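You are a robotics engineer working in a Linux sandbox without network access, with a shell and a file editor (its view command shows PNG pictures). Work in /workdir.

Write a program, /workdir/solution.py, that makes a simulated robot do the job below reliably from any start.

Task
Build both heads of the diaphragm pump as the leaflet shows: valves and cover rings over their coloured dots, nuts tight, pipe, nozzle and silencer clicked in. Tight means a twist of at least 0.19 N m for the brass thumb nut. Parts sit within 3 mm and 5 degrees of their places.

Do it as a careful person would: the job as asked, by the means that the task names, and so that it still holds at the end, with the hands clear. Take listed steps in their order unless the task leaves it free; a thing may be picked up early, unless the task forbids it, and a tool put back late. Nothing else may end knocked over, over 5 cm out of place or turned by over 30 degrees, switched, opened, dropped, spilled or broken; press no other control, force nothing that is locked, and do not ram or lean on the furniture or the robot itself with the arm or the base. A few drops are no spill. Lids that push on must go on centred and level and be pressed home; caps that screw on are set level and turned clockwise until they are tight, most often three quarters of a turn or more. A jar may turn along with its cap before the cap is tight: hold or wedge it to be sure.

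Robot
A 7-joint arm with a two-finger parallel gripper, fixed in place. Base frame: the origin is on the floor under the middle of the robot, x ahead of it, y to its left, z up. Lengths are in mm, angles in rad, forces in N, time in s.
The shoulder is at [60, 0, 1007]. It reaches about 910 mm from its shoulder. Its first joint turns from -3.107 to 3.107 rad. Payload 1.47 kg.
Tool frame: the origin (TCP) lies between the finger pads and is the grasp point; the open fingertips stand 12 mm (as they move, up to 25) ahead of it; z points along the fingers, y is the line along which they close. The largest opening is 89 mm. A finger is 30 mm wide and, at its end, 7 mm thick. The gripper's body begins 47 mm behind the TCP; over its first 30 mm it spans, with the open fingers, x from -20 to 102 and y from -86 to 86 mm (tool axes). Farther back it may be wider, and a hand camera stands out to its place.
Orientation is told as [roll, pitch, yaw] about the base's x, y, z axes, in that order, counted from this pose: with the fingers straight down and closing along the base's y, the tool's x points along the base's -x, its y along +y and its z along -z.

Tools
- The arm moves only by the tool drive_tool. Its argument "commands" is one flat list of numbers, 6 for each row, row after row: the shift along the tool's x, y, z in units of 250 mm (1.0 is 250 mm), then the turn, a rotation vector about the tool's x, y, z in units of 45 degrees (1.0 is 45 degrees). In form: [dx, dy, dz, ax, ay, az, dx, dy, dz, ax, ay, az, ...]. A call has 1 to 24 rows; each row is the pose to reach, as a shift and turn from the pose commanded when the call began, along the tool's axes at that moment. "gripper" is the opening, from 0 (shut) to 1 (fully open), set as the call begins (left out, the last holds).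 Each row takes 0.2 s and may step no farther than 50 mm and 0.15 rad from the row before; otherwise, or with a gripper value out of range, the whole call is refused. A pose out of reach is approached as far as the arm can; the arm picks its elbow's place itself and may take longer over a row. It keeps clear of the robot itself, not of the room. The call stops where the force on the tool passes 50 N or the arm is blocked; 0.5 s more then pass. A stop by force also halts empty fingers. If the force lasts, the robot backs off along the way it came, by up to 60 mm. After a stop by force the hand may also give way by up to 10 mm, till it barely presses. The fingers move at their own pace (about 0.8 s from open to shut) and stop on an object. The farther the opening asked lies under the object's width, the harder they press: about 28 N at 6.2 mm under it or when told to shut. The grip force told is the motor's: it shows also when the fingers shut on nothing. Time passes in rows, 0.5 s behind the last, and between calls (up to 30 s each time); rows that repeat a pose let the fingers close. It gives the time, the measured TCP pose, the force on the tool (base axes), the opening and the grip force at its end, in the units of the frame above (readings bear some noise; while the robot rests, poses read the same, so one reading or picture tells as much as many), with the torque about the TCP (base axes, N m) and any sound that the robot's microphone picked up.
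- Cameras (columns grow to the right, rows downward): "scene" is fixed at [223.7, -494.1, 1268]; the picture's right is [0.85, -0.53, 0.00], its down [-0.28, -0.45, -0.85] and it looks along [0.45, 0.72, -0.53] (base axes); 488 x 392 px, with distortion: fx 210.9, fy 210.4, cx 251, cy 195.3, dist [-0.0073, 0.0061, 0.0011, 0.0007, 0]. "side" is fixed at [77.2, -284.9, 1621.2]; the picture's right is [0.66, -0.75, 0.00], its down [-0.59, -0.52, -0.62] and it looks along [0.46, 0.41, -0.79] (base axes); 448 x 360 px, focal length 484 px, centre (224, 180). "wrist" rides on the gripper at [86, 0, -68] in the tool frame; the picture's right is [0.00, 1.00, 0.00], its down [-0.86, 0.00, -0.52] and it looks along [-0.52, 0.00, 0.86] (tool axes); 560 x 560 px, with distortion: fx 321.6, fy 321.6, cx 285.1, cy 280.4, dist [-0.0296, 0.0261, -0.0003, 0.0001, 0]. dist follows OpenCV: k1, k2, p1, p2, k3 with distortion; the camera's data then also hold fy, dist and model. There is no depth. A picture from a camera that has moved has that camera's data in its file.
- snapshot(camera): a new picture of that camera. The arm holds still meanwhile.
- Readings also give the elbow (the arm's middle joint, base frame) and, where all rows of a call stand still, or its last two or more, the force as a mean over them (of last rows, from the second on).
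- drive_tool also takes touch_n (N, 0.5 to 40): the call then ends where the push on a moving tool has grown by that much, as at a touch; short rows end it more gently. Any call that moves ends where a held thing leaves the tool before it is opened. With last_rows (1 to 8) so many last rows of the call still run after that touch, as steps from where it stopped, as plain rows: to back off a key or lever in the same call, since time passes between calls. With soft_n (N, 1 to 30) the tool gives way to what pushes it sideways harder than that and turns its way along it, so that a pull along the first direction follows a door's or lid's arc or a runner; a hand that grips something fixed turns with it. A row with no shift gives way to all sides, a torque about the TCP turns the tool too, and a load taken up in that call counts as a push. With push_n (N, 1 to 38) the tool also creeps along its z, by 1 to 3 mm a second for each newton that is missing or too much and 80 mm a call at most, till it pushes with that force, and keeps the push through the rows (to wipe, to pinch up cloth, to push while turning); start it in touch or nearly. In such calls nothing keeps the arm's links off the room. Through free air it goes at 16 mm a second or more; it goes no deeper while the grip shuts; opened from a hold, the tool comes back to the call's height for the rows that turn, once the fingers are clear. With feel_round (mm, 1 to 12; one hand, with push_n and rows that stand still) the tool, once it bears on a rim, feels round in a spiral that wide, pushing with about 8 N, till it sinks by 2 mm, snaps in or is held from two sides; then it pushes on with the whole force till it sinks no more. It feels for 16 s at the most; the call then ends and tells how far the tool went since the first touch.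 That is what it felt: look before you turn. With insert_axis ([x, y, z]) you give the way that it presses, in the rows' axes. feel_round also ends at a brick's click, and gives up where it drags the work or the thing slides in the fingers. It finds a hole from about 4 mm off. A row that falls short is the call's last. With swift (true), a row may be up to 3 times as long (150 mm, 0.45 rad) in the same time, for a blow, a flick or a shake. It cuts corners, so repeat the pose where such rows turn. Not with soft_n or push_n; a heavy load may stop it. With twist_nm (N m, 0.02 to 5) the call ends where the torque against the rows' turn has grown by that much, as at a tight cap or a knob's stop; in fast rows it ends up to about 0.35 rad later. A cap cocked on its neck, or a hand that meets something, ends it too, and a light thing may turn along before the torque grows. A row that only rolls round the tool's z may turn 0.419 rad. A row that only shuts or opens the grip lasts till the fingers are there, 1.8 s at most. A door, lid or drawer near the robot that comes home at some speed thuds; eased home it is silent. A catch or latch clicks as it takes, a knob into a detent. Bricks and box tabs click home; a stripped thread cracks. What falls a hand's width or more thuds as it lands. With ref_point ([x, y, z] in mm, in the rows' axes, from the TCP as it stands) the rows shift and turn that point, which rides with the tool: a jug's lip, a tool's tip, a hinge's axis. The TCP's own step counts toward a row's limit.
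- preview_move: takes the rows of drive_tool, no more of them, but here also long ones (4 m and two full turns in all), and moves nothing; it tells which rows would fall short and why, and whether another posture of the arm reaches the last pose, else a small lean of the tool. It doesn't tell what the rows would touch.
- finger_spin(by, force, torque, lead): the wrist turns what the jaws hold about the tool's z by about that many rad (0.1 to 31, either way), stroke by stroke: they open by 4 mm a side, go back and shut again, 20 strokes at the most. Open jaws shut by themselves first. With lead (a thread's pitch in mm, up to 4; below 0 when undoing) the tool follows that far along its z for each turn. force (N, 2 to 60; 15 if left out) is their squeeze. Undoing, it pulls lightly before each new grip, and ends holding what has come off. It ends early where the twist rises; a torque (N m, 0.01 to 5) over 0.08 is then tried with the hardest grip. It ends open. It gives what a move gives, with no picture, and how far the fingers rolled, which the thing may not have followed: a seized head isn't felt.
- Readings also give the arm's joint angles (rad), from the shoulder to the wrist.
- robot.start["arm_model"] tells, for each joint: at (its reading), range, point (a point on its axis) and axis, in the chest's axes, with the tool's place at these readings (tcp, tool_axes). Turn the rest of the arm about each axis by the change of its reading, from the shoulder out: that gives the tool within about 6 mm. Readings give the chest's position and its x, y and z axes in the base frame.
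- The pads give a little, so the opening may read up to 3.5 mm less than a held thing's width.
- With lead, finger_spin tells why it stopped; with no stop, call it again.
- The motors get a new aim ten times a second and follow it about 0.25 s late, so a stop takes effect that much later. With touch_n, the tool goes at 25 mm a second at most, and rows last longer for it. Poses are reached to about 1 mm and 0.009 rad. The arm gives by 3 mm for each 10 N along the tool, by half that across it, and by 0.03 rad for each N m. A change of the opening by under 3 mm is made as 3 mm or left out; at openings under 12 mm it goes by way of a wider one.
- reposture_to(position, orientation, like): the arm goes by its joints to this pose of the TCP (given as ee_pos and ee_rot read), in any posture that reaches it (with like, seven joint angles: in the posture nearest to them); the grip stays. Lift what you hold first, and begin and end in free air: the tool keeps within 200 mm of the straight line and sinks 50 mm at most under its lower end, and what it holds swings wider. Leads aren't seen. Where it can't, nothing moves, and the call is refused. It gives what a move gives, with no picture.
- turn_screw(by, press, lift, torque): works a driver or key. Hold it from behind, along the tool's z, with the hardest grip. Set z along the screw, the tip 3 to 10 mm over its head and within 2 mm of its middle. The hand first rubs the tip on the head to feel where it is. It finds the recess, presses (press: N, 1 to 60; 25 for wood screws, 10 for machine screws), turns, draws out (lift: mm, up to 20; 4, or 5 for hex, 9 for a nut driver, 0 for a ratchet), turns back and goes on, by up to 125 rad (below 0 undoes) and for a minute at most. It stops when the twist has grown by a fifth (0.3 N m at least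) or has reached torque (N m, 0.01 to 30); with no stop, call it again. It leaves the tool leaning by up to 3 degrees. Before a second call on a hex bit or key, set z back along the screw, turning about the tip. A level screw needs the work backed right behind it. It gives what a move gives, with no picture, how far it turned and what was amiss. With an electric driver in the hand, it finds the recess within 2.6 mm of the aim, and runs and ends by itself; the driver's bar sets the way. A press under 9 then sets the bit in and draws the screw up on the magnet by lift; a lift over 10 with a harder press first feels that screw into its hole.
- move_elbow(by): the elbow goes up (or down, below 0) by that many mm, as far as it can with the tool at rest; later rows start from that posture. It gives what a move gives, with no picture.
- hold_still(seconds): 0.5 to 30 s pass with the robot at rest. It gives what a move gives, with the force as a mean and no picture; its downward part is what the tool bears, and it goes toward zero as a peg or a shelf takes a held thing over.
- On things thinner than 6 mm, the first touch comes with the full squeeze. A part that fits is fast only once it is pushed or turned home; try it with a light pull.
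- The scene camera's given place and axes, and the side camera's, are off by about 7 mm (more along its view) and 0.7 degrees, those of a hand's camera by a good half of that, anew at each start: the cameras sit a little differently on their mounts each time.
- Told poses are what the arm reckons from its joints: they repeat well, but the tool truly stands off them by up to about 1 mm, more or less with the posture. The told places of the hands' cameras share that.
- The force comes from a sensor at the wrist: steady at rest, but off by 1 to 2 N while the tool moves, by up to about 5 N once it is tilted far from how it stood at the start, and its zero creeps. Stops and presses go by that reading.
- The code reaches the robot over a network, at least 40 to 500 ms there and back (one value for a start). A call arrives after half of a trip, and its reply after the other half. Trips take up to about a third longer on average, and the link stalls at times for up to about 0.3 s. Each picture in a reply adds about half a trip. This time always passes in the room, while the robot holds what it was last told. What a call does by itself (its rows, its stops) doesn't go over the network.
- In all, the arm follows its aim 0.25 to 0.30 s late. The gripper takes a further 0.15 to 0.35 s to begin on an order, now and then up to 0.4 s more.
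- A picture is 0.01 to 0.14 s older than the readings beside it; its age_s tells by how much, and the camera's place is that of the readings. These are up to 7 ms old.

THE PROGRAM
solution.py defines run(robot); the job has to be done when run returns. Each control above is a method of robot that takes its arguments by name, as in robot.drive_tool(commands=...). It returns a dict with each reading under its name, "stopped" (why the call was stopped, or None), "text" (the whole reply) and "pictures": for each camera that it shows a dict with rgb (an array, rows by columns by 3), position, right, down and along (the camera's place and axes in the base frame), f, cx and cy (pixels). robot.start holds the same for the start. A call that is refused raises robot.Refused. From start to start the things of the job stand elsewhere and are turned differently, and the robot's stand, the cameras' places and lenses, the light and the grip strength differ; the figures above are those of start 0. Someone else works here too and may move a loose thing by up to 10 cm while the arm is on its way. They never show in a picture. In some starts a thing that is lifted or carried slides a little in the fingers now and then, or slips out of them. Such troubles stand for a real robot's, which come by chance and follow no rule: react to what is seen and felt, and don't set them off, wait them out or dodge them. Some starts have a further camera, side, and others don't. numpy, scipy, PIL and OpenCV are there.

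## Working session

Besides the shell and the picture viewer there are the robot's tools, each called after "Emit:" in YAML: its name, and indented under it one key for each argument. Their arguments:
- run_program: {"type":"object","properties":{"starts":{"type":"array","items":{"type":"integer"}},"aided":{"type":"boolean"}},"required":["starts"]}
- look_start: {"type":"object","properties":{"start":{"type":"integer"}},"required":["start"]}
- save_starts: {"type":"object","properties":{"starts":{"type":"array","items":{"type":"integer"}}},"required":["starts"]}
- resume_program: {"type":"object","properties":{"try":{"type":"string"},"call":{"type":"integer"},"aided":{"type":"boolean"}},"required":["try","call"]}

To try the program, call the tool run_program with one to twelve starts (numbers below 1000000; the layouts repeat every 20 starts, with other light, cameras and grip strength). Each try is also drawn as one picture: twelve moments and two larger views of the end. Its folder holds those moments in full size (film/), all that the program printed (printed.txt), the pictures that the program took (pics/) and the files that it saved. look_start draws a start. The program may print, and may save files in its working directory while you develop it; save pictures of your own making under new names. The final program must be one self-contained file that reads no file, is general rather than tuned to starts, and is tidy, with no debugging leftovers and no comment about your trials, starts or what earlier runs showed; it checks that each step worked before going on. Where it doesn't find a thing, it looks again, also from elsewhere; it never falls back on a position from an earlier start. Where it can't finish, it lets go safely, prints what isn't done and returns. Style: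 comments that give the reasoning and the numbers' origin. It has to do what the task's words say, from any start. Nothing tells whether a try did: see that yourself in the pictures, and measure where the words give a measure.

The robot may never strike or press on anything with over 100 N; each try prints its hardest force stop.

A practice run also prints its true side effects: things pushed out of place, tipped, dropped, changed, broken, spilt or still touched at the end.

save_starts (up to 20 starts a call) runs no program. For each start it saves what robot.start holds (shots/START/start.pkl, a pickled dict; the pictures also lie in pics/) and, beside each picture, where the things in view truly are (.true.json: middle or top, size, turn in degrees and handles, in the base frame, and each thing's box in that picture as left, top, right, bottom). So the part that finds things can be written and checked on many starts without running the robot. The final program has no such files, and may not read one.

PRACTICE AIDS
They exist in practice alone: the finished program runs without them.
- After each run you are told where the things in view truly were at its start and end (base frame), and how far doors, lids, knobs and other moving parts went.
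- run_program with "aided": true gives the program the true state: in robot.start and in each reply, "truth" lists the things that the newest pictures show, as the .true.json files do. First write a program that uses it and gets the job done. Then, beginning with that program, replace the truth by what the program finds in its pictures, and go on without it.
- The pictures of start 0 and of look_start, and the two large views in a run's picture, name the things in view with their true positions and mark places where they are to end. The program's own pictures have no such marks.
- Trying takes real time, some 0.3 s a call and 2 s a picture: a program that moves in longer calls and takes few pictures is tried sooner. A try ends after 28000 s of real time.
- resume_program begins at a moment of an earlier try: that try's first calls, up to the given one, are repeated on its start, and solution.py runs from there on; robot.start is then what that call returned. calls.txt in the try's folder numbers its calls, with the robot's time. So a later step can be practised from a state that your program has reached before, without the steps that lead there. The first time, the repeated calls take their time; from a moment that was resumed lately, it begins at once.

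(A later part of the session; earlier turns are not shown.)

```bash
cd /workdir && ls -la . src dev && wc -l src/* && cat src/00* src/10*
```

```text
.:
total 116
drwxr-xr-x  9 agent agent  4096 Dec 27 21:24 .
drwxr-xr-x 22 root  root   4096 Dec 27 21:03 ..
drwxr-xr-x  2 agent agent  4096 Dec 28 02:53 dev
drwxr-xr-x  2 agent agent  4096 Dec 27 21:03 pics
drwxr-xr-x 49 agent agent  4096 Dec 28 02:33 runs
drwxr-xr-x 22 agent agent  4096 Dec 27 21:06 shots
-rw-r--r--  1 agent agent 78858 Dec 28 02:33 solution.py
drwxr-xr-x  2 agent agent  4096 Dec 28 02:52 src
drwxr-xr-x  3 agent agent  4096 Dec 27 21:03 start0
drwxr-xr-x  4 agent agent  4096 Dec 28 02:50 tmp

dev:
total 144
drwxr-xr-x 2 agent agent 4096 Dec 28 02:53 .
drwxr-xr-x 9 agent agent 4096 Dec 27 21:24 ..
-rw-r--r-- 1 agent agent 2403 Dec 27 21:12 base.py
-rwxr-xr-x 1 agent agent  274 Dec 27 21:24 build.sh
-rw-r--r-- 1 agent agent 1783 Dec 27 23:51 col.py
-rw-r--r-- 1 agent agent 3462 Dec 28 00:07 det.py
-rw-r--r-- 1 agent agent 2175 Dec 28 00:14 det2.py
-rw-r--r-- 1 agent agent 1888 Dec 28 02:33 devhead.py
-rw-r--r-- 1 agent agent 5666 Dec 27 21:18 dims.py
-rw-r--r-- 1 agent agent 1001 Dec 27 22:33 map1.py
-rw-r--r-- 1 agent agent  620 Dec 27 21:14 mos.py
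-rw-r--r-- 1 agent agent 1595 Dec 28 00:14 off.py
-rw-r--r-- 1 agent agent  582 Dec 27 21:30 ov.py
-rw-r--r-- 1 agent agent 2836 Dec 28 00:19 plan1.py
-rw-r--r-- 1 agent agent 2312 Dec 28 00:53 plan2.py
-rw-r--r-- 1 agent agent 3262 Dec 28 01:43 prof.py
-rw-r--r-- 1 agent agent 1410 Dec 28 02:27 sum.py
-rw-r--r-- 1 agent agent 3974 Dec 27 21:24 t1.py
-rw-r--r-- 1 agent agent  980 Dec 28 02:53 t10.py
-rw-r--r-- 1 agent agent 4833 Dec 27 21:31 t2.py
-rw-r--r-- 1 agent agent  618 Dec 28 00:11 t3.py
-rw-r--r-- 1 agent agent 1887 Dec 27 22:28 t4.py
-rw-r--r-- 1 agent agent 4490 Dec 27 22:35 t5.py
-rw-r--r-- 1 agent agent 3524 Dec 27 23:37 t6.py
-rw-r--r-- 1 agent agent  976 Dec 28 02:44 t7.py
-rw-r--r-- 1 agent agent 1585 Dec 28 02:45 t8.py
-rw-r--r-- 1 agent agent  794 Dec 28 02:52 t9.py
-rw-r--r-- 1 agent agent 1109 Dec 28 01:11 tmp1.py
-rw-r--r-- 1 agent agent  698 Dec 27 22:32 truth.py
-rw-r--r-- 1 agent agent  719 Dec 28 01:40 v.py
-rw-r--r-- 1 agent agent 3873 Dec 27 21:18 vis.py
-rw-r--r-- 1 agent agent  564 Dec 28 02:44 wall.py
-rw-r--r-- 1 agent agent 3188 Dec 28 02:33 x_drop.py

src:
total 116
drwxr-xr-x 2 agent agent  4096 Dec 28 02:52 .
drwxr-xr-x 9 agent agent  4096 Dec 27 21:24 ..
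-rw-r--r-- 1 agent agent  9920 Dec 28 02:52 10_geometry.py
-rw-r--r-- 1 agent agent 10764 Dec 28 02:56 20_kit.py
-rw-r--r-- 1 agent agent  8661 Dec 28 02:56 30_vision.py
-rw-r--r-- 1 agent agent 12015 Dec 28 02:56 35_finding.py
-rw-r--r-- 1 agent agent 10943 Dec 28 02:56 40_arm.py
-rw-r--r-- 1 agent agent  8345 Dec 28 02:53 50_planning.py
-rw-r--r-- 1 agent agent 13626 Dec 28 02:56 60_bench.py
-rw-r--r-- 1 agent agent 19537 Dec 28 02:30 70_building.py
  248 src/10_geometry.py
  194 src/20_kit.py
  165 src/30_vision.py
  227 src/35_finding.py
  237 src/40_arm.py
  168 src/50_planning.py
  253 src/60_bench.py
  387 src/70_building.py
 1879 total
from functools import cached_property, lru_cache
from itertools import product
from operator import itemgetter

import cv2
import numpy as np
from scipy.spatial.transform import Rotation

PI = np.pi


# ---------------------------------------------------------------------------
# Poses (4 x 4 matrices; mm and rad)
# ---------------------------------------------------------------------------

def pose_of(position, rotation):
    pose = np.eye(4)
    pose[:3, :3], pose[:3, 3] = rotation, position
    return pose


def frame(x=0.0, y=0.0, z=0.0, yaw=0.0):
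    """An upright frame."""
    return pose_of((x, y, z), Rotation.from_euler("z", yaw).as_matrix())


def twist(step):
    """A shift and a rotation vector, six numbers, as a pose."""
    return pose_of(step[:3], Rotation.from_rotvec(step[3:]).as_matrix())


def tilted(about_x, about_y=0.0):
    return pose_of((0, 0, 0), Rotation.from_euler("xy", [about_x, about_y]).as_matrix())


def inverse(pose):
    return pose_of(-pose[:3, :3].T @ pose[:3, 3], pose[:3, :3].T)


def apply(pose, points):
    return np.asarray(points, float) @ pose[:3, :3].T + pose[:3, 3]


def raised(pose, height):
    return frame(z=height) @ pose


def at_height(pose, z):
    return raised(pose, z - pose[2, 3])


def yaw_of(pose):
    return np.arctan2(pose[1, 0], pose[0, 0])


def lean_of(pose):
    """The angle between a frame's z and the vertical."""
    return np.arccos(np.clip(pose[2, 2], -1, 1))


def apart(a, b):
    """The level distance between two poses."""
    return np.linalg.norm(a[:2, 3] - b[:2, 3])


def wrap(angle):
    return (angle + PI) % (2 * PI) - PI


def unit(vectors):
    return vectors / np.maximum(np.linalg.norm(vectors, axis=-1, keepdims=True), 1e-9)


# ---------------------------------------------------------------------------
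# Shapes: edges to match with a picture, and solids that hide or obstruct
# ---------------------------------------------------------------------------
# An edge is (points, tangents, radius). With a radius it is one side of a
# tube's outline, which moves round the tube with the viewpoint.

def ring(x, y, z, radius):
    count = int(16 + 3.2 * radius)
    angle = (np.arange(count) + 0.5) * 2 * PI / count
    c, s = np.cos(angle), np.sin(angle)
    return [(np.c_[x + radius * c, y + radius * s, np.full(count, z)],
             np.c_[-s, c, 0 * c], np.zeros(count))]


def line(a, b, radius=0.0, spacing=2.5):
    a, b = np.array(a, float), np.array(b, float)
    count = max(3, int(np.linalg.norm(b - a) / spacing))
    share = (np.arange(count)[:, None] + 0.5) / count
    return [(a + (b - a) * share, np.tile(unit(b - a), (count, 1)), np.full(count, radius))]


def tube(a, b, radius, spacing=1.5):
    return line(a, b, radius, spacing) + line(b, a, radius, spacing)


def rectangle(half_x, half_y, z, corner):
    """The four straight sides of a rectangle with rounded corners."""
    x, y = half_x - corner, half_y - corner
    return [edge for s in (-1, 1)
            for edge in line((-x, s * half_y, z), (x, s * half_y, z))
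            + line((s * half_x, -y, z), (s * half_x, y, z))]


def box(low, high):
    return [(False, np.array(low, float), np.array(high, float))]


def post(x, y, bottom, top, radius):
    return [(True, np.array([x - radius, y - radius, bottom], float),
             np.array([x + radius, y + radius, top], float))]


def surface(is_round, low, high, spacing):
    axes = [np.linspace(a, b, int(np.ceil((b - a) / spacing)) + 1) for a, b in zip(low, high)]
    grid = np.stack(np.meshgrid(*axes), axis=-1).reshape(-1, 3)
    grid = grid[np.any((grid == low) | (grid == high), axis=1)]
    if is_round:
        middle = (low + high)[:2] / 2
        out = grid[:, :2] - middle
        grid[:, :2] = middle + unit(out) * np.abs(out).max(axis=1, keepdims=True)
    return grid


class Shape:
    def __init__(self, edges, solids):
        self.edges = edges
        self.points, self.tangents, self.radii = (
            np.concatenate([edge[i] for edge in edges or ring(0, 0, 0, 0)]) for i in range(3))
        self.solids = solids
        self.top = max(high[2] for _, _, high in solids)

    @cached_property
    def skin(self):
        """Points on the solids, 5 mm apart at the most."""
        return np.concatenate([surface(*solid, 5) for solid in self.solids])

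    def joined(self, other, offset):
        """This shape with another one added, shifted by offset."""
        return Shape(self.edges + [(other.points + offset, other.tangents, other.radii)],
                     self.solids + [(is_round, low + offset, high + offset) for is_round, low, high in other.solids])

    def outline(self, eye):
        """The edge points as seen from eye (in the shape's own frame)."""
        toward = eye - self.points
        toward -= self.tangents * np.sum(toward * self.tangents, axis=1, keepdims=True)
        sine = self.radii[:, None] / np.linalg.norm(toward, axis=1, keepdims=True)
        toward = unit(toward)
        across = np.cross(self.tangents, toward) * np.sqrt(np.maximum(1 - sine ** 2, 0))
        return self.points + self.radii[:, None] * (toward * sine + across)

    def hides(self, points, eye, grow):
        """Whether the sight lines from points to eye cross a solid, grown by some mm."""
        ray = eye - points
        ray = np.where(np.abs(ray) < 1e-9, 1e-9, ray)
        hidden = np.zeros(len(points), bool)
        for is_round, low, high in self.solids:
            first, second = (low - grow - points) / ray, (high + grow - points) / ray
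            enter = np.minimum(first, second).max(axis=1)
            leave = np.maximum(first, second).min(axis=1)
            if is_round:
                offset = points[:, :2] - (low + high)[:2] / 2
                radius = (high[0] - low[0]) / 2 + grow
                a, b = np.sum(ray[:, :2] ** 2, axis=1), np.sum(offset * ray[:, :2], axis=1)
                root = np.sqrt(np.maximum(b * b - a * (np.sum(offset ** 2, axis=1) - radius ** 2), 0))
                enter, leave = np.maximum(enter, (-b - root) / a), np.minimum(leave, (root - b) / a)
            hidden |= np.minimum(leave, 1) > np.maximum(enter, 0)
        return hidden

    def distances(self, points, limit):
        """How near the points (in the shape's frame) come to each solid, up to limit; below 0 is inside."""
        least, most = points.min(axis=0) - limit, points.max(axis=0) + limit
        nearest = []
        for is_round, low, high in self.solids:
            if np.all(low < most) and np.all(high > least):
                offset = np.abs(points[points[:, 2] < high[2] + limit] - (low + high) / 2)
                out = offset - (high - low) / 2
                if is_round:
                    out = np.c_[np.hypot(offset[:, 0], offset[:, 1]) - (high - low)[0] / 2, out[:, 2]]
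                nearest.append(np.min(np.linalg.norm(np.maximum(out, 0), axis=1) + np.minimum(out.max(axis=1), 0)))
        return [distance for distance in nearest if distance < limit]


def clearances(points, obstacles, limit):
    """The distances under limit between the points and the solids of the (shape, pose) pairs."""
    return np.array([distance for shape, pose in obstacles
                     for distance in shape.distances(apply(inverse(pose), points), limit)])


def clearance(points, obstacles, limit):
    return clearances(points, obstacles, limit).min(initial=limit)


def lathe(sections, rings):
    """A turned body about z: sections are (bottom, top, radius), rings its round edges as (z, radius)."""
    sides = [edge for bottom, top, radius in sections if top - bottom > 4
             for edge in tube((0, 0, bottom + 1), (0, 0, top - 1), radius)]
    return Shape(sides + [edge for z, radius in rings for edge in ring(0, 0, z, radius)],
                 [solid for section in sections for solid in post(0, 0, *section)])


def ground(x, y, floor, things):
    """The height of the topmost solid at these places, of things that stand upright on floor."""
    heights = np.full(x.shape, float(floor))
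    for shape, pose in things:
        local = apply(inverse(pose), np.stack([x, y, heights], axis=-1))[..., :2]
        for _, low, high in shape.solids if lean_of(pose) < 0.05 else ():
            inside = np.all((local > low[:2]) & (local < high[:2]), axis=-1)
            heights[inside] = np.maximum(heights[inside], pose[2, 3] + high[2])
    return heights


class Pattern:
    """A thing's colours from above, in percent of the bench's, as measured in survey pictures.

    patches are rounded boxes, painted in order. They are matched at height
    over the bench, on a grid of cell mm, through yaws up to period (0 for a
    round thing). weights are those of brightness, red-green and yellow-blue.
    """

    def __init__(self, patches, height, cell, period, weights=(1, 1, 1), border=8):
        self.patches, self.height, self.cell, self.period = patches, height, cell, period
        self.weights, self.border = weights, border
        self.radius = max(np.hypot(abs(x) + half_x, abs(y) + half_y) + radius
                          for x, y, half_x, half_y, radius, _ in patches)

    def paint(self, x, y):
        """The colours at these places, and which of them lie within the border."""
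        colours, window = np.full(x.shape + (3,), 100.0), np.zeros(x.shape, bool)
        for middle_x, middle_y, half_x, half_y, radius, colour in self.patches:
            distance = np.hypot(np.maximum(abs(x - middle_x) - half_x, 0), np.maximum(abs(y - middle_y) - half_y, 0))
            colours[distance <= radius] = colour
            window |= distance <= radius + self.border
        return colours, window


def patch(x, y, half_x, half_y, colour):
    return [(x, y, half_x, half_y, 0, colour)]


def spot(x, y, radius, colour):
    return [(x, y, 0, 0, radius, colour)]


def shifted(patches, offset):
    return [(x + offset[0], y + offset[1], *rest) for x, y, *rest in patches]cat: 'src/00*': No such file or directory
```

```bash
cd /workdir && cat src/20*
```

```text
# ---------------------------------------------------------------------------
# The kit. Sizes were measured by fitting these shapes to close pictures.
# ---------------------------------------------------------------------------

BENCH_Z = 720.0                 # first guess; the calibration measures it
DECK = 66.2                     # the crankcase's top face over the bench
STUD_TOP = 128.0
HEAD_X, STUD_Y, PORT_X = 55.0, 35.5, 14.0
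BLOCK_H, COVER_H, TRAY_H = 24.0, 28.0, 17.0
SIDES = (-1, 1)

# The crankcase's frame: origin on the bench under the middle of the deck,
# x to the right as one faces the name plate, y toward the motor.
CASE = Shape(
    rectangle(88, 46, DECK, 9)
    + [edge for s in SIDES for radius in (5, 11) for edge in ring(s * HEAD_X, 0, DECK, radius)]
    + [edge for s in SIDES for t in SIDES
       for edge in tube((s * HEAD_X, t * STUD_Y, DECK + 4), (s * HEAD_X, t * STUD_Y, STUD_TOP - 2), 2.8, 3)],
    box((-88, -46, 0), (88, 46, DECK)) + box((-37, 46, 0), (37, 146, 78)) + box((-22, 66, 70), (22, 116, 97))
    + [solid for s in SIDES for t in SIDES for solid in post(s * HEAD_X, t * STUD_Y, DECK, STUD_TOP, 2.8)])
CASE_PATCHES = (patch(0, 0, 88, 46, (90, 90, 93)) + patch(0, 84, 34, 38, (52, 68, 90))
                + patch(0, 133, 30, 11, (55, 55, 57)) + patch(0, 90, 18, 18, (68, 72, 78))
                + spot(-HEAD_X, 0, 11, (120, 120, 120)) + spot(HEAD_X, 0, 11, (120, 120, 120)))

TRAY = Shape(rectangle(90, 56, TRAY_H, 6), box((-90, -56, 0), (90, 56, TRAY_H)))
TRAY_PATCHES = patch(0, 0, 90, 56, (122, 123, 123))

# The leaflet is only an obstacle: an A3 sheet that leans back at 61 degrees.
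# Its pattern is its pale lower margin, with bare bench in front and at both ends.
LEAFLET = Shape([edge for a, b in (((-210, 0), (210, 0)), ((-210, 0), (-210, 297)), ((210, 0), (210, 297)))
                 for edge in line((*a, 0), (*b, 0), spacing=8)], box((-210, 0, -150), (210, 297, 0)))
LEAFLET_LEAN = twist([0, 0, 0, np.radians(61), 0, 0])
LEAFLET_PATTERN = Pattern(patch(0, 0, 290, 16, (100, 100, 100)) + patch(0, 8, 210, 8, (150, 147, 138)),
                          height=5, cell=5, period=2 * PI, border=0)


class Kind:
    """A sort of part. Its origin is the middle of the face that it rests on when fitted.

    patches are its colours when upright, pattern its looks on the bench, and
    period the turn after which it looks the same (0 if it is round).
    An upright part is gripped across its width, with the fingertips at one of
    the heights tips. A fallen one is gripped at one of the holds: a point, the
    axis along which the fingers close (0 for x, 2 for z) and the width there.
    rests are the tilts about x at which it can be let go so that it stays
    upright, on its side and upside down. marks are points that look red (1) or green (-1).
    """

    def __init__(self, name, shape, patches, pattern, period, width, tips, holds, rests, marks=()):
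        self.name, self.shape, self.patches, self.pattern, self.period = name, shape, patches, pattern, period
        self.width, self.tips, self.holds, self.rests, self.marks = width, tips, holds, rests, marks
        low, high = shape.skin.min(axis=0), shape.skin.max(axis=0)
        self.below = max(-low[2], 0)            # how far a stem reaches under the origin
        self.middle = (low + high) / 2
        self.radius = np.linalg.norm(shape.skin - self.middle, axis=1).max()
        self.is_plate = width > 50


# Let go at a slight tilt, a stubby part settles by itself; the valve would topple only at 0.6.
STUBBY_RESTS = ((0, 0.2), (PI / 2, PI / 2 + 0.2), (PI,))


def plate(name, height, rings, patches, period, marks=()):
    """rings are the round edges of its ports and hollows, as (x, z, radius)."""
    corners = [(s * 24, t * 40) for s in SIDES for t in SIDES]
    shape = Shape(rectangle(28, 44, height, 4) + rectangle(28, 44, 0, 4)
                  + [edge for corner in corners for edge in tube((*corner, 3), (*corner, height - 3), 4, 2.5)]
                  + [edge for s in SIDES for z in (0, height) for edge in ring(0, s * STUD_Y, z, 3.5)]
                  + [edge for x, z, radius in rings for edge in ring(x, 0, z, radius)],
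                  box((-28, -44, 0), (28, 44, height)))
    holds = ([((0, y, height / 2), 0, 56) for y in (0, -30, 30)]
             + [((x, y, height / 2), 2, height) for x in (-16, 16) for y in (0, -30, 30)])
    return Kind(name, shape, patches, Pattern(patches, height, 3, period), period, 56, (5, 13, 21), holds,
                ((0,), (PI / 2,), (PI,)), marks)


def ports(colour):
    return spot(-PORT_X, 0, 7.5, colour) + spot(PORT_X, 0, 7.5, colour)


def cover(name, colour):
    """Its green ring is on -x, its red ring on +x."""
    patches = (patch(0, 0, 28, 44, colour) + spot(-PORT_X, 0, 12, (80, 135, 100))
               + spot(PORT_X, 0, 12, (165, 90, 95)) + ports(0.7 * np.array(colour)))
    rings = [(s * PORT_X, z, radius) for s in SIDES for z, radius in ((COVER_H, 8), (COVER_H, 12), (0, 8))]
    marks = [(ring(s * PORT_X, 0, COVER_H, 10)[0][0], s) for s in SIDES]
    return plate(name, COVER_H, rings, patches, 2 * PI, marks)


def valve(name, colour):
    """Its shiny top may look white, and the yellow tape may lie under it: only red and green count."""
    shape = lathe([(0.4, 19, 7), (19, 20, 6.25)],
                  [(20, 3.55), (20, 6.25), (19, 7), (10.5, 7), (8.8, 7), (0.4, 7), (0.4, 5)])
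    patches = spot(0, 0, 7.5, colour)
    holds = [((0, 0, z), 0, 14) for z in (10, 5, 14.5, 17)] + [((0, 0, 10), 2, 20)]
    return Kind(name, shape, patches, Pattern(patches, 14, 2, 0, (0.15, 1.3, 0.2)), 0, 14, (12, 14), holds,
                STUBBY_RESTS, [(ring(0, 0, 17, 5.5)[0][0], np.sign(colour[0] - colour[1]))])


def diaphragm():
    """Let go at a tilt of 1.2, it drops onto its rim and stem."""
    shape = lathe([(-12, 0, 4), (0, 2, 23), (2, 10.6, 13), (10.6, 11.6, 12.2)],
                  [(-12, 4), (0, 23.1), (2, 23.1), (10.6, 13.1), (11.6, 12.2)])
    black = spot(0, 0, 23, (55, 54, 54))
    return Kind("diaphragm", shape, black + spot(0, 0, 13, (134, 131, 126)), Pattern(black, 10, 3, 0), 0, 26, (3.5,),
                [((0, 0, 7), 0, 26), ((0, 0, 1), 0, 46)], ((0,), (1.2,), (PI,)))


def nut():
    shape = lathe([(0, 5, 10), (5, 14.9, 12.3)], [(14.9, 3.3), (14.9, 12), (5, 12.3), (0, 10), (0, 3.3)])
    patches = spot(0, 0, 12.5, (152, 125, 67)) + spot(0, 0, 3.5, (90, 75, 45))
    holds = [((0, 0, z), 0, 24.6) for z in (10, 7, 13)] + [((0, 0, 7.5), 2, 15)]
    return Kind("thumb nut", shape, patches, Pattern(patches, 13, 2, 0, (0.5, 1, 1)), 0, 24.6, (4, 7), holds,
                STUBBY_RESTS)


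# The pipe, the nozzle and the silencer have the same push-in stem and collar.
PLUG = lathe([(-12.6, 0, 7), (0, 8.3, 10)], [(-12.6, 6.5), (-6.5, 7), (0, 10), (8.3, 10)])


def pipe():
    """It lies on its collars and its bar, at a tilt of 1.75."""
    shape = Shape(tube((-26, 0, 34.4), (26, 0, 34.4), 5.9), box((-44, -4.2, 30.2), (44, 4.2, 38.6)))
    for s in SIDES:
        leg = Shape(tube((0, 0, 10), (0, 0, 20), 5.9), post(0, 0, 8.3, 34, 5.9))
        shape = shape.joined(PLUG.joined(leg, np.zeros(3)), np.array([s * 41, 0, 0]))
    copper = (125, 85, 55)
    lying = patch(0, 20, 47, 6, copper) + patch(-41, -3, 7, 23, copper) + patch(41, -3, 7, 23, copper)
    holds = [((s * 41, 0, 6.5), 0, 20) for s in SIDES] + [((0, 0, 34.4), 2, 11.8)]
    return Kind("pipe", shape, patch(0, 0, 47, 7, copper), Pattern(lying, 10, 3, 2 * PI, (0.15, 1, 1)), PI, 11.8,
                (23.5,), holds, ((0,), (1.75,)))


def nozzle():
    """It lies on its collar and its tip, at a tilt of 1.75."""
    shape = PLUG.joined(lathe([(8.3, 33.5, 5.5)], [(33.5, 3.1)]), np.zeros(3))
    green = (44, 77, 49)
    holds = [((0, 0, 6.5), 0, 20), ((0, 0, 16), 0, 12), ((0, 0, 26), 0, 12), ((0, 0, 10.5), 2, 46)]
    return Kind("nozzle", shape, spot(0, 0, 10, green), Pattern(patch(0, 0, 22, 7, green), 10, 2, PI, (0.15, 1.3, 0.2)),
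                0, 12, (10.5,), holds, ((0,), (1.75,)))


def silencer():
    shape = PLUG.joined(lathe([(9, 42.5, 10.8)], [(42.5, 10.6)]), np.zeros(3))
    holds = [((0, 0, z), 0, 21.6) for z in (15, 25, 35)] + [((0, 0, 15), 2, 55)]
    return Kind("silencer", shape, spot(0, 0, 11, (66, 36, 36)),
                Pattern(patch(0, 0, 26, 10, (110, 55, 55)), 14, 3, PI, (0.15, 1.3, 0.2)),
                0, 22, (20,), holds, ((0,), (PI / 2,), (PI,)))


BLOCK = plate("valve block", BLOCK_H, [(-PORT_X, BLOCK_H, 7.3), (PORT_X, BLOCK_H, 7.3), (0, 0, 24)],
              patch(0, 0, 28, 44, (180, 169, 144)) + ports((113, 105, 88)), PI)
GREEN_VALVE, RED_VALVE = valve("green valve", (70, 118, 80)), valve("red valve", (140, 75, 72))
BLUE_COVER, SILVER_COVER = cover("blue cover", (46, 78, 129)), cover("silver cover", (148, 147, 146))
DIAPHRAGM, NUT, PIPE, NOZZLE, SILENCER = diaphragm(), nut(), pipe(), nozzle(), silencer()

# The tray's pockets hold these parts upright by their stems.
POCKETS = [(DIAPHRAGM, -62, 28), (DIAPHRAGM, 2, 28), (NOZZLE, 62, 28), (SILENCER, -62, -27), (PIPE, 21, -27)]


class Seat:
    """Where a part belongs, in the crankcase's frame.

    entry is how far over its seat the part first meets its stud or hole, and
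    rest how far over it stands till it is screwed or pressed home. guides are
    the fitted parts that have its hole (none: the crankcase has it).
    """

    def __init__(self, kind, x, y, z, entry, guides=(), rest=0.0):
        self.kind, self.entry, self.guides, self.rest = kind, entry, guides, rest
        self.offset, self.pose = np.array([x, y, z], float), frame(x, y, z)


def leaflet_steps():
    """The leaflet's steps in order; the seats within a step may be filled in any order.

    The dots on the crankcase read green, red, green, red from the left.
    """
    block_top = DECK + BLOCK_H
    cover_top = block_top + COVER_H
    diaphragms = [Seat(DIAPHRAGM, s * HEAD_X, 0, DECK, DIAPHRAGM.below) for s in SIDES]
    blocks = [Seat(BLOCK, s * HEAD_X, 0, DECK, STUD_TOP - DECK) for s in SIDES]
    valves = [Seat(kind, block.offset[0] + x, 0, block_top - 9.5, 9.5, [block])
              for block in blocks for kind, x in ((GREEN_VALVE, -PORT_X), (RED_VALVE, PORT_X))]
    covers = [Seat(kind, s * HEAD_X, 0, block_top, STUD_TOP - block_top)
              for s, kind in zip(SIDES, (BLUE_COVER, SILVER_COVER))]
    nuts = [Seat(NUT, s * HEAD_X, t * STUD_Y, cover_top, STUD_TOP - cover_top, rest=5.5)
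            for s in SIDES for t in SIDES]
    pipe = [Seat(PIPE, 0, 0, cover_top, PIPE.below, covers, rest=1)]
    ends = [Seat(kind, s * (HEAD_X + PORT_X), 0, cover_top, kind.below, [under], rest=1)
            for s, kind, under in zip(SIDES, (NOZZLE, SILENCER), covers)]
    return [diaphragms, blocks, valves, covers, nuts, pipe, ends]
```

```bash
cd /workdir && cat src/30*
```

```text
# ---------------------------------------------------------------------------
# Fitting shapes to pictures
# ---------------------------------------------------------------------------

# The wrist camera's told place and axes in the tool frame, from comparing
# told camera poses with told tool poses.
MOUNT = pose_of((86.55, 0.0, -67.5), np.array(
    [[0, 1, 0], [-0.85568, 0, -0.5175], [-0.5175, 0, 0.85568]]).T)


class View:
    """A wrist picture, with the tool's pose and the hand's opening at that moment."""

    def __init__(self, picture, gap, correction):
        self.rgb = picture["rgb"].astype(np.float32)
        # The square root evens out edges in shadow and edges in light.
        self.tones = 20 * np.sqrt(self.rgb + 8)
        axes = np.column_stack([picture["right"], picture["down"], picture["along"]])
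        self.told = pose_of(picture["position"], Rotation.from_matrix(axes).as_matrix())
        self.tool = self.told @ inverse(MOUNT)
        self.camera = self.told @ correction
        self.gap = gap
        self.focal = np.array([picture["f"], picture.get("fy", picture["f"])])
        self.centre = np.array([picture["cx"], picture["cy"]]) - 0.5
        self.lens = np.array(picture.get("dist", np.zeros(5)), float)

    @property
    def eye(self):
        return self.camera[:3, 3]

    def project(self, points):
        local = (points - self.eye) @ self.camera[:3, :3]
        depth = np.maximum(local[..., 2], 1e-3)
        x, y = np.clip(local[..., 0] / depth, -2, 2), np.clip(local[..., 1] / depth, -2, 2)
        k1, k2, p1, p2, k3 = self.lens
        r2 = x * x + y * y
        radial = 1 + r2 * (k1 + r2 * (k2 + r2 * k3))
        return self.centre + self.focal * np.stack(
            [x * radial + 2 * p1 * x * y + p2 * (r2 + 2 * x * x),
             y * radial + 2 * p2 * x * y + p1 * (r2 + 2 * y * y)], axis=-1)

    def on_plane(self, pixels, z):
        """Where the rays through these pixels meet the level plane at z."""
        normal = (np.array(pixels, float).reshape(-1, 1, 2) - self.centre) / self.focal
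        flat = cv2.undistortPoints(normal, np.eye(3), self.lens).reshape(-1, 2)
        rays = np.c_[flat, np.ones(len(flat))] @ self.camera[:3, :3].T
        return self.eye + rays * ((z - self.eye[2]) / np.minimum(rays[:, 2], -1e-3))[:, None]

    def shows(self, points, others=()):
        """Whether points are in the frame and hidden neither by the hand nor by others."""
        pixels = self.project(points)
        seen = np.all((pixels > 5) & (pixels < np.array(self.rgb.shape[1::-1]) - 6), axis=1)
        for shape, pose in [(hand_shape(round(self.gap)), self.tool), *others]:
            back = inverse(pose)
            seen &= ~shape.hides(apply(back, points), apply(back, self.eye), 0.8)
        return seen

    def edges_of(self, shape, pose, others=()):
        """The shape's visible edge points, their pixels and the edges' normals in the picture."""
        eye = apply(inverse(pose), self.eye)
        local = shape.outline(eye)
        points = apply(pose, local)
        seen = ~shape.hides(local, eye, -0.4) & self.shows(points, others)
        points, tangents = points[seen], shape.tangents[seen] @ pose[:3, :3].T
        pixels = self.project(points)
        along = unit(self.project(points + 0.2 * tangents) - pixels)
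        return points, pixels, along[:, ::-1] * [1, -1]

    def find_edges(self, pixels, normals, reach):
        """Along each normal: the offset (px) and the strength of the likeliest edge."""
        steps = np.arange(-reach - 1.5, reach + 1.51, 0.5)
        spots = pixels[:, None] + steps[:, None] * normals[:, None]
        along = (normals[:, ::-1] * [1, -1])[:, None]
        profile = sum(sample(self.tones, spots + side * along) for side in (-1, 0, 1)) / 3
        slope = np.sqrt(np.mean((profile[:, 2:] - profile[:, :-2]) ** 2, axis=2))
        middle, steps = slope[:, 1:-1], steps[2:-2]
        is_peak = (middle >= slope[:, :-2]) & (middle > slope[:, 2:])
        merit = is_peak * np.sqrt(middle) * np.exp(-0.5 * (steps / (0.8 * reach)) ** 2)
        rows, best = np.arange(len(pixels)), merit.argmax(axis=1)
        before, peak, after = (slope[rows, best + i] for i in range(3))
        fine = 0.25 * (before - after) / np.minimum(before - 2 * peak + after, -1e-6)
        return steps[best] + np.clip(fine, -0.5, 0.5), np.where(merit[rows, best] > 0, peak, 0)

    def matches(self, shape, pose, others, reach):
        """Points, their misses (px), their weights and the misses' slope by position."""
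        points, pixels, normals = self.edges_of(shape, pose, others)
        if len(points) == 0:
            return points, np.zeros(0), np.zeros(0), points
        miss, strength = self.find_edges(pixels, normals, reach)
        slope = np.column_stack([np.sum((self.project(points + 0.01 * axis) - pixels) * normals, axis=1)
                                 for axis in np.eye(3)]) / 0.01
        # The cameras' grain makes slopes of up to about 3.
        return points, miss, np.clip((strength - 3) / 5, 0, 1), slope


def sample(image, pixels, method=cv2.INTER_CUBIC):
    pixels = pixels.astype(np.float32)
    return cv2.remap(image, pixels[..., 0], pixels[..., 1], method, borderMode=cv2.BORDER_REPLICATE)


def motion_slope(points, slope, pivot):
    """The misses' slope by a shift and turn along the axes of the frame pivot."""
    axes = pivot[:3, :3]
    return np.c_[slope @ axes, np.cross(points - pivot[:3, 3], slope) @ axes]


def solve_robustly(slopes, misses, weights, scale, stiffness, pull):
    """The step that best explains the misses; those beyond scale (px) fade out (Cauchy)."""
    step = np.zeros(slopes.shape[1])
    for round_ in range(6):
        fade = weights / (1 + ((misses - slopes @ step) / (scale * (3 if round_ == 0 else 1))) ** 2)
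        normal = slopes.T @ (slopes * fade[:, None]) + np.diag(stiffness)
        step = np.linalg.solve(normal, slopes.T @ (fade * misses) - stiffness * pull)
    return step


class Fit:
    """A shape's pose, refined from a guess on the edges in some views.

    spread is how far the guess may be off (three shifts, three turns) along
    the axes of pivot, a frame given in the shape's own. share is the part of
    the visible edge that lies on an edge of the pictures in the end.
    """

    def __init__(self, views, shape, guess, spread, others=(), pivot=np.eye(4), reaches=(5, 3, 2, 1.5)):
        def matches(reach):
            return map(np.concatenate, zip(*(view.matches(shape, self.pose, others, reach) for view in views)))

        stiffness = 1 / np.maximum(spread, 1e-5) ** 2
        self.pose, self.step = guess, np.zeros(6)
        for reach in reaches:
            points, miss, weight, slope = matches(reach)
            self.step += solve_robustly(motion_slope(points, slope, self.pose @ pivot), miss, weight,
                                        max(0.5, reach / 3), stiffness, self.step)
            self.pose = guess @ pivot @ twist(self.step) @ inverse(pivot)
        _, miss, weight, _ = matches(2)
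        self.count = len(miss)
        self.share = np.sum(weight * (np.abs(miss) < 0.9)) / max(len(miss), 12)


def calibrate(views, shape, pose, correction, height_spread):
    """The camera's correction and the pump's pose that suit all the views at once, and the share of edges found.

    The views keep the cameras so found.
    """
    # Expected errors: the mount 4 mm (more along its view) and 0.4 degrees;
    # the crankcase stands level; each told pose is good to 0.15 mm.
    spread = np.r_[4, 4, 10, np.full(3, 0.008), 20, 20, height_spread, 0.002, 0.002, 0.2, np.full(3 * len(views), 0.15)]
    total = np.zeros(len(spread))
    for reach in (9, 7, 5, 4, 3, 2, 2, 1.5):
        slopes, misses, weights = [], [], []
        for i, view in enumerate(views):
            view.camera = frame(*total[12 + 3 * i:15 + 3 * i]) @ view.told @ correction @ twist(total[:6])
            points, miss, weight, slope = view.matches(shape, pose @ twist(total[6:12]), (), reach)
            block = np.zeros((len(miss), len(spread)))
            block[:, :6] = -motion_slope(points, slope, view.camera)
            block[:, 6:12] = motion_slope(points, slope, pose @ twist(total[6:12]))
            block[:, 12 + 3 * i:15 + 3 * i] = -slope
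            slopes.append(block), misses.append(miss), weights.append(weight)
        miss, weight = np.concatenate(misses), np.concatenate(weights)
        total += solve_robustly(np.vstack(slopes), miss, weight, max(0.5, reach / 3), spread ** -2, total)
    share = np.mean(weight * (np.abs(miss) < 0.9))
    return correction @ twist(total[:6]), pose @ twist(total[6:12]), share
```

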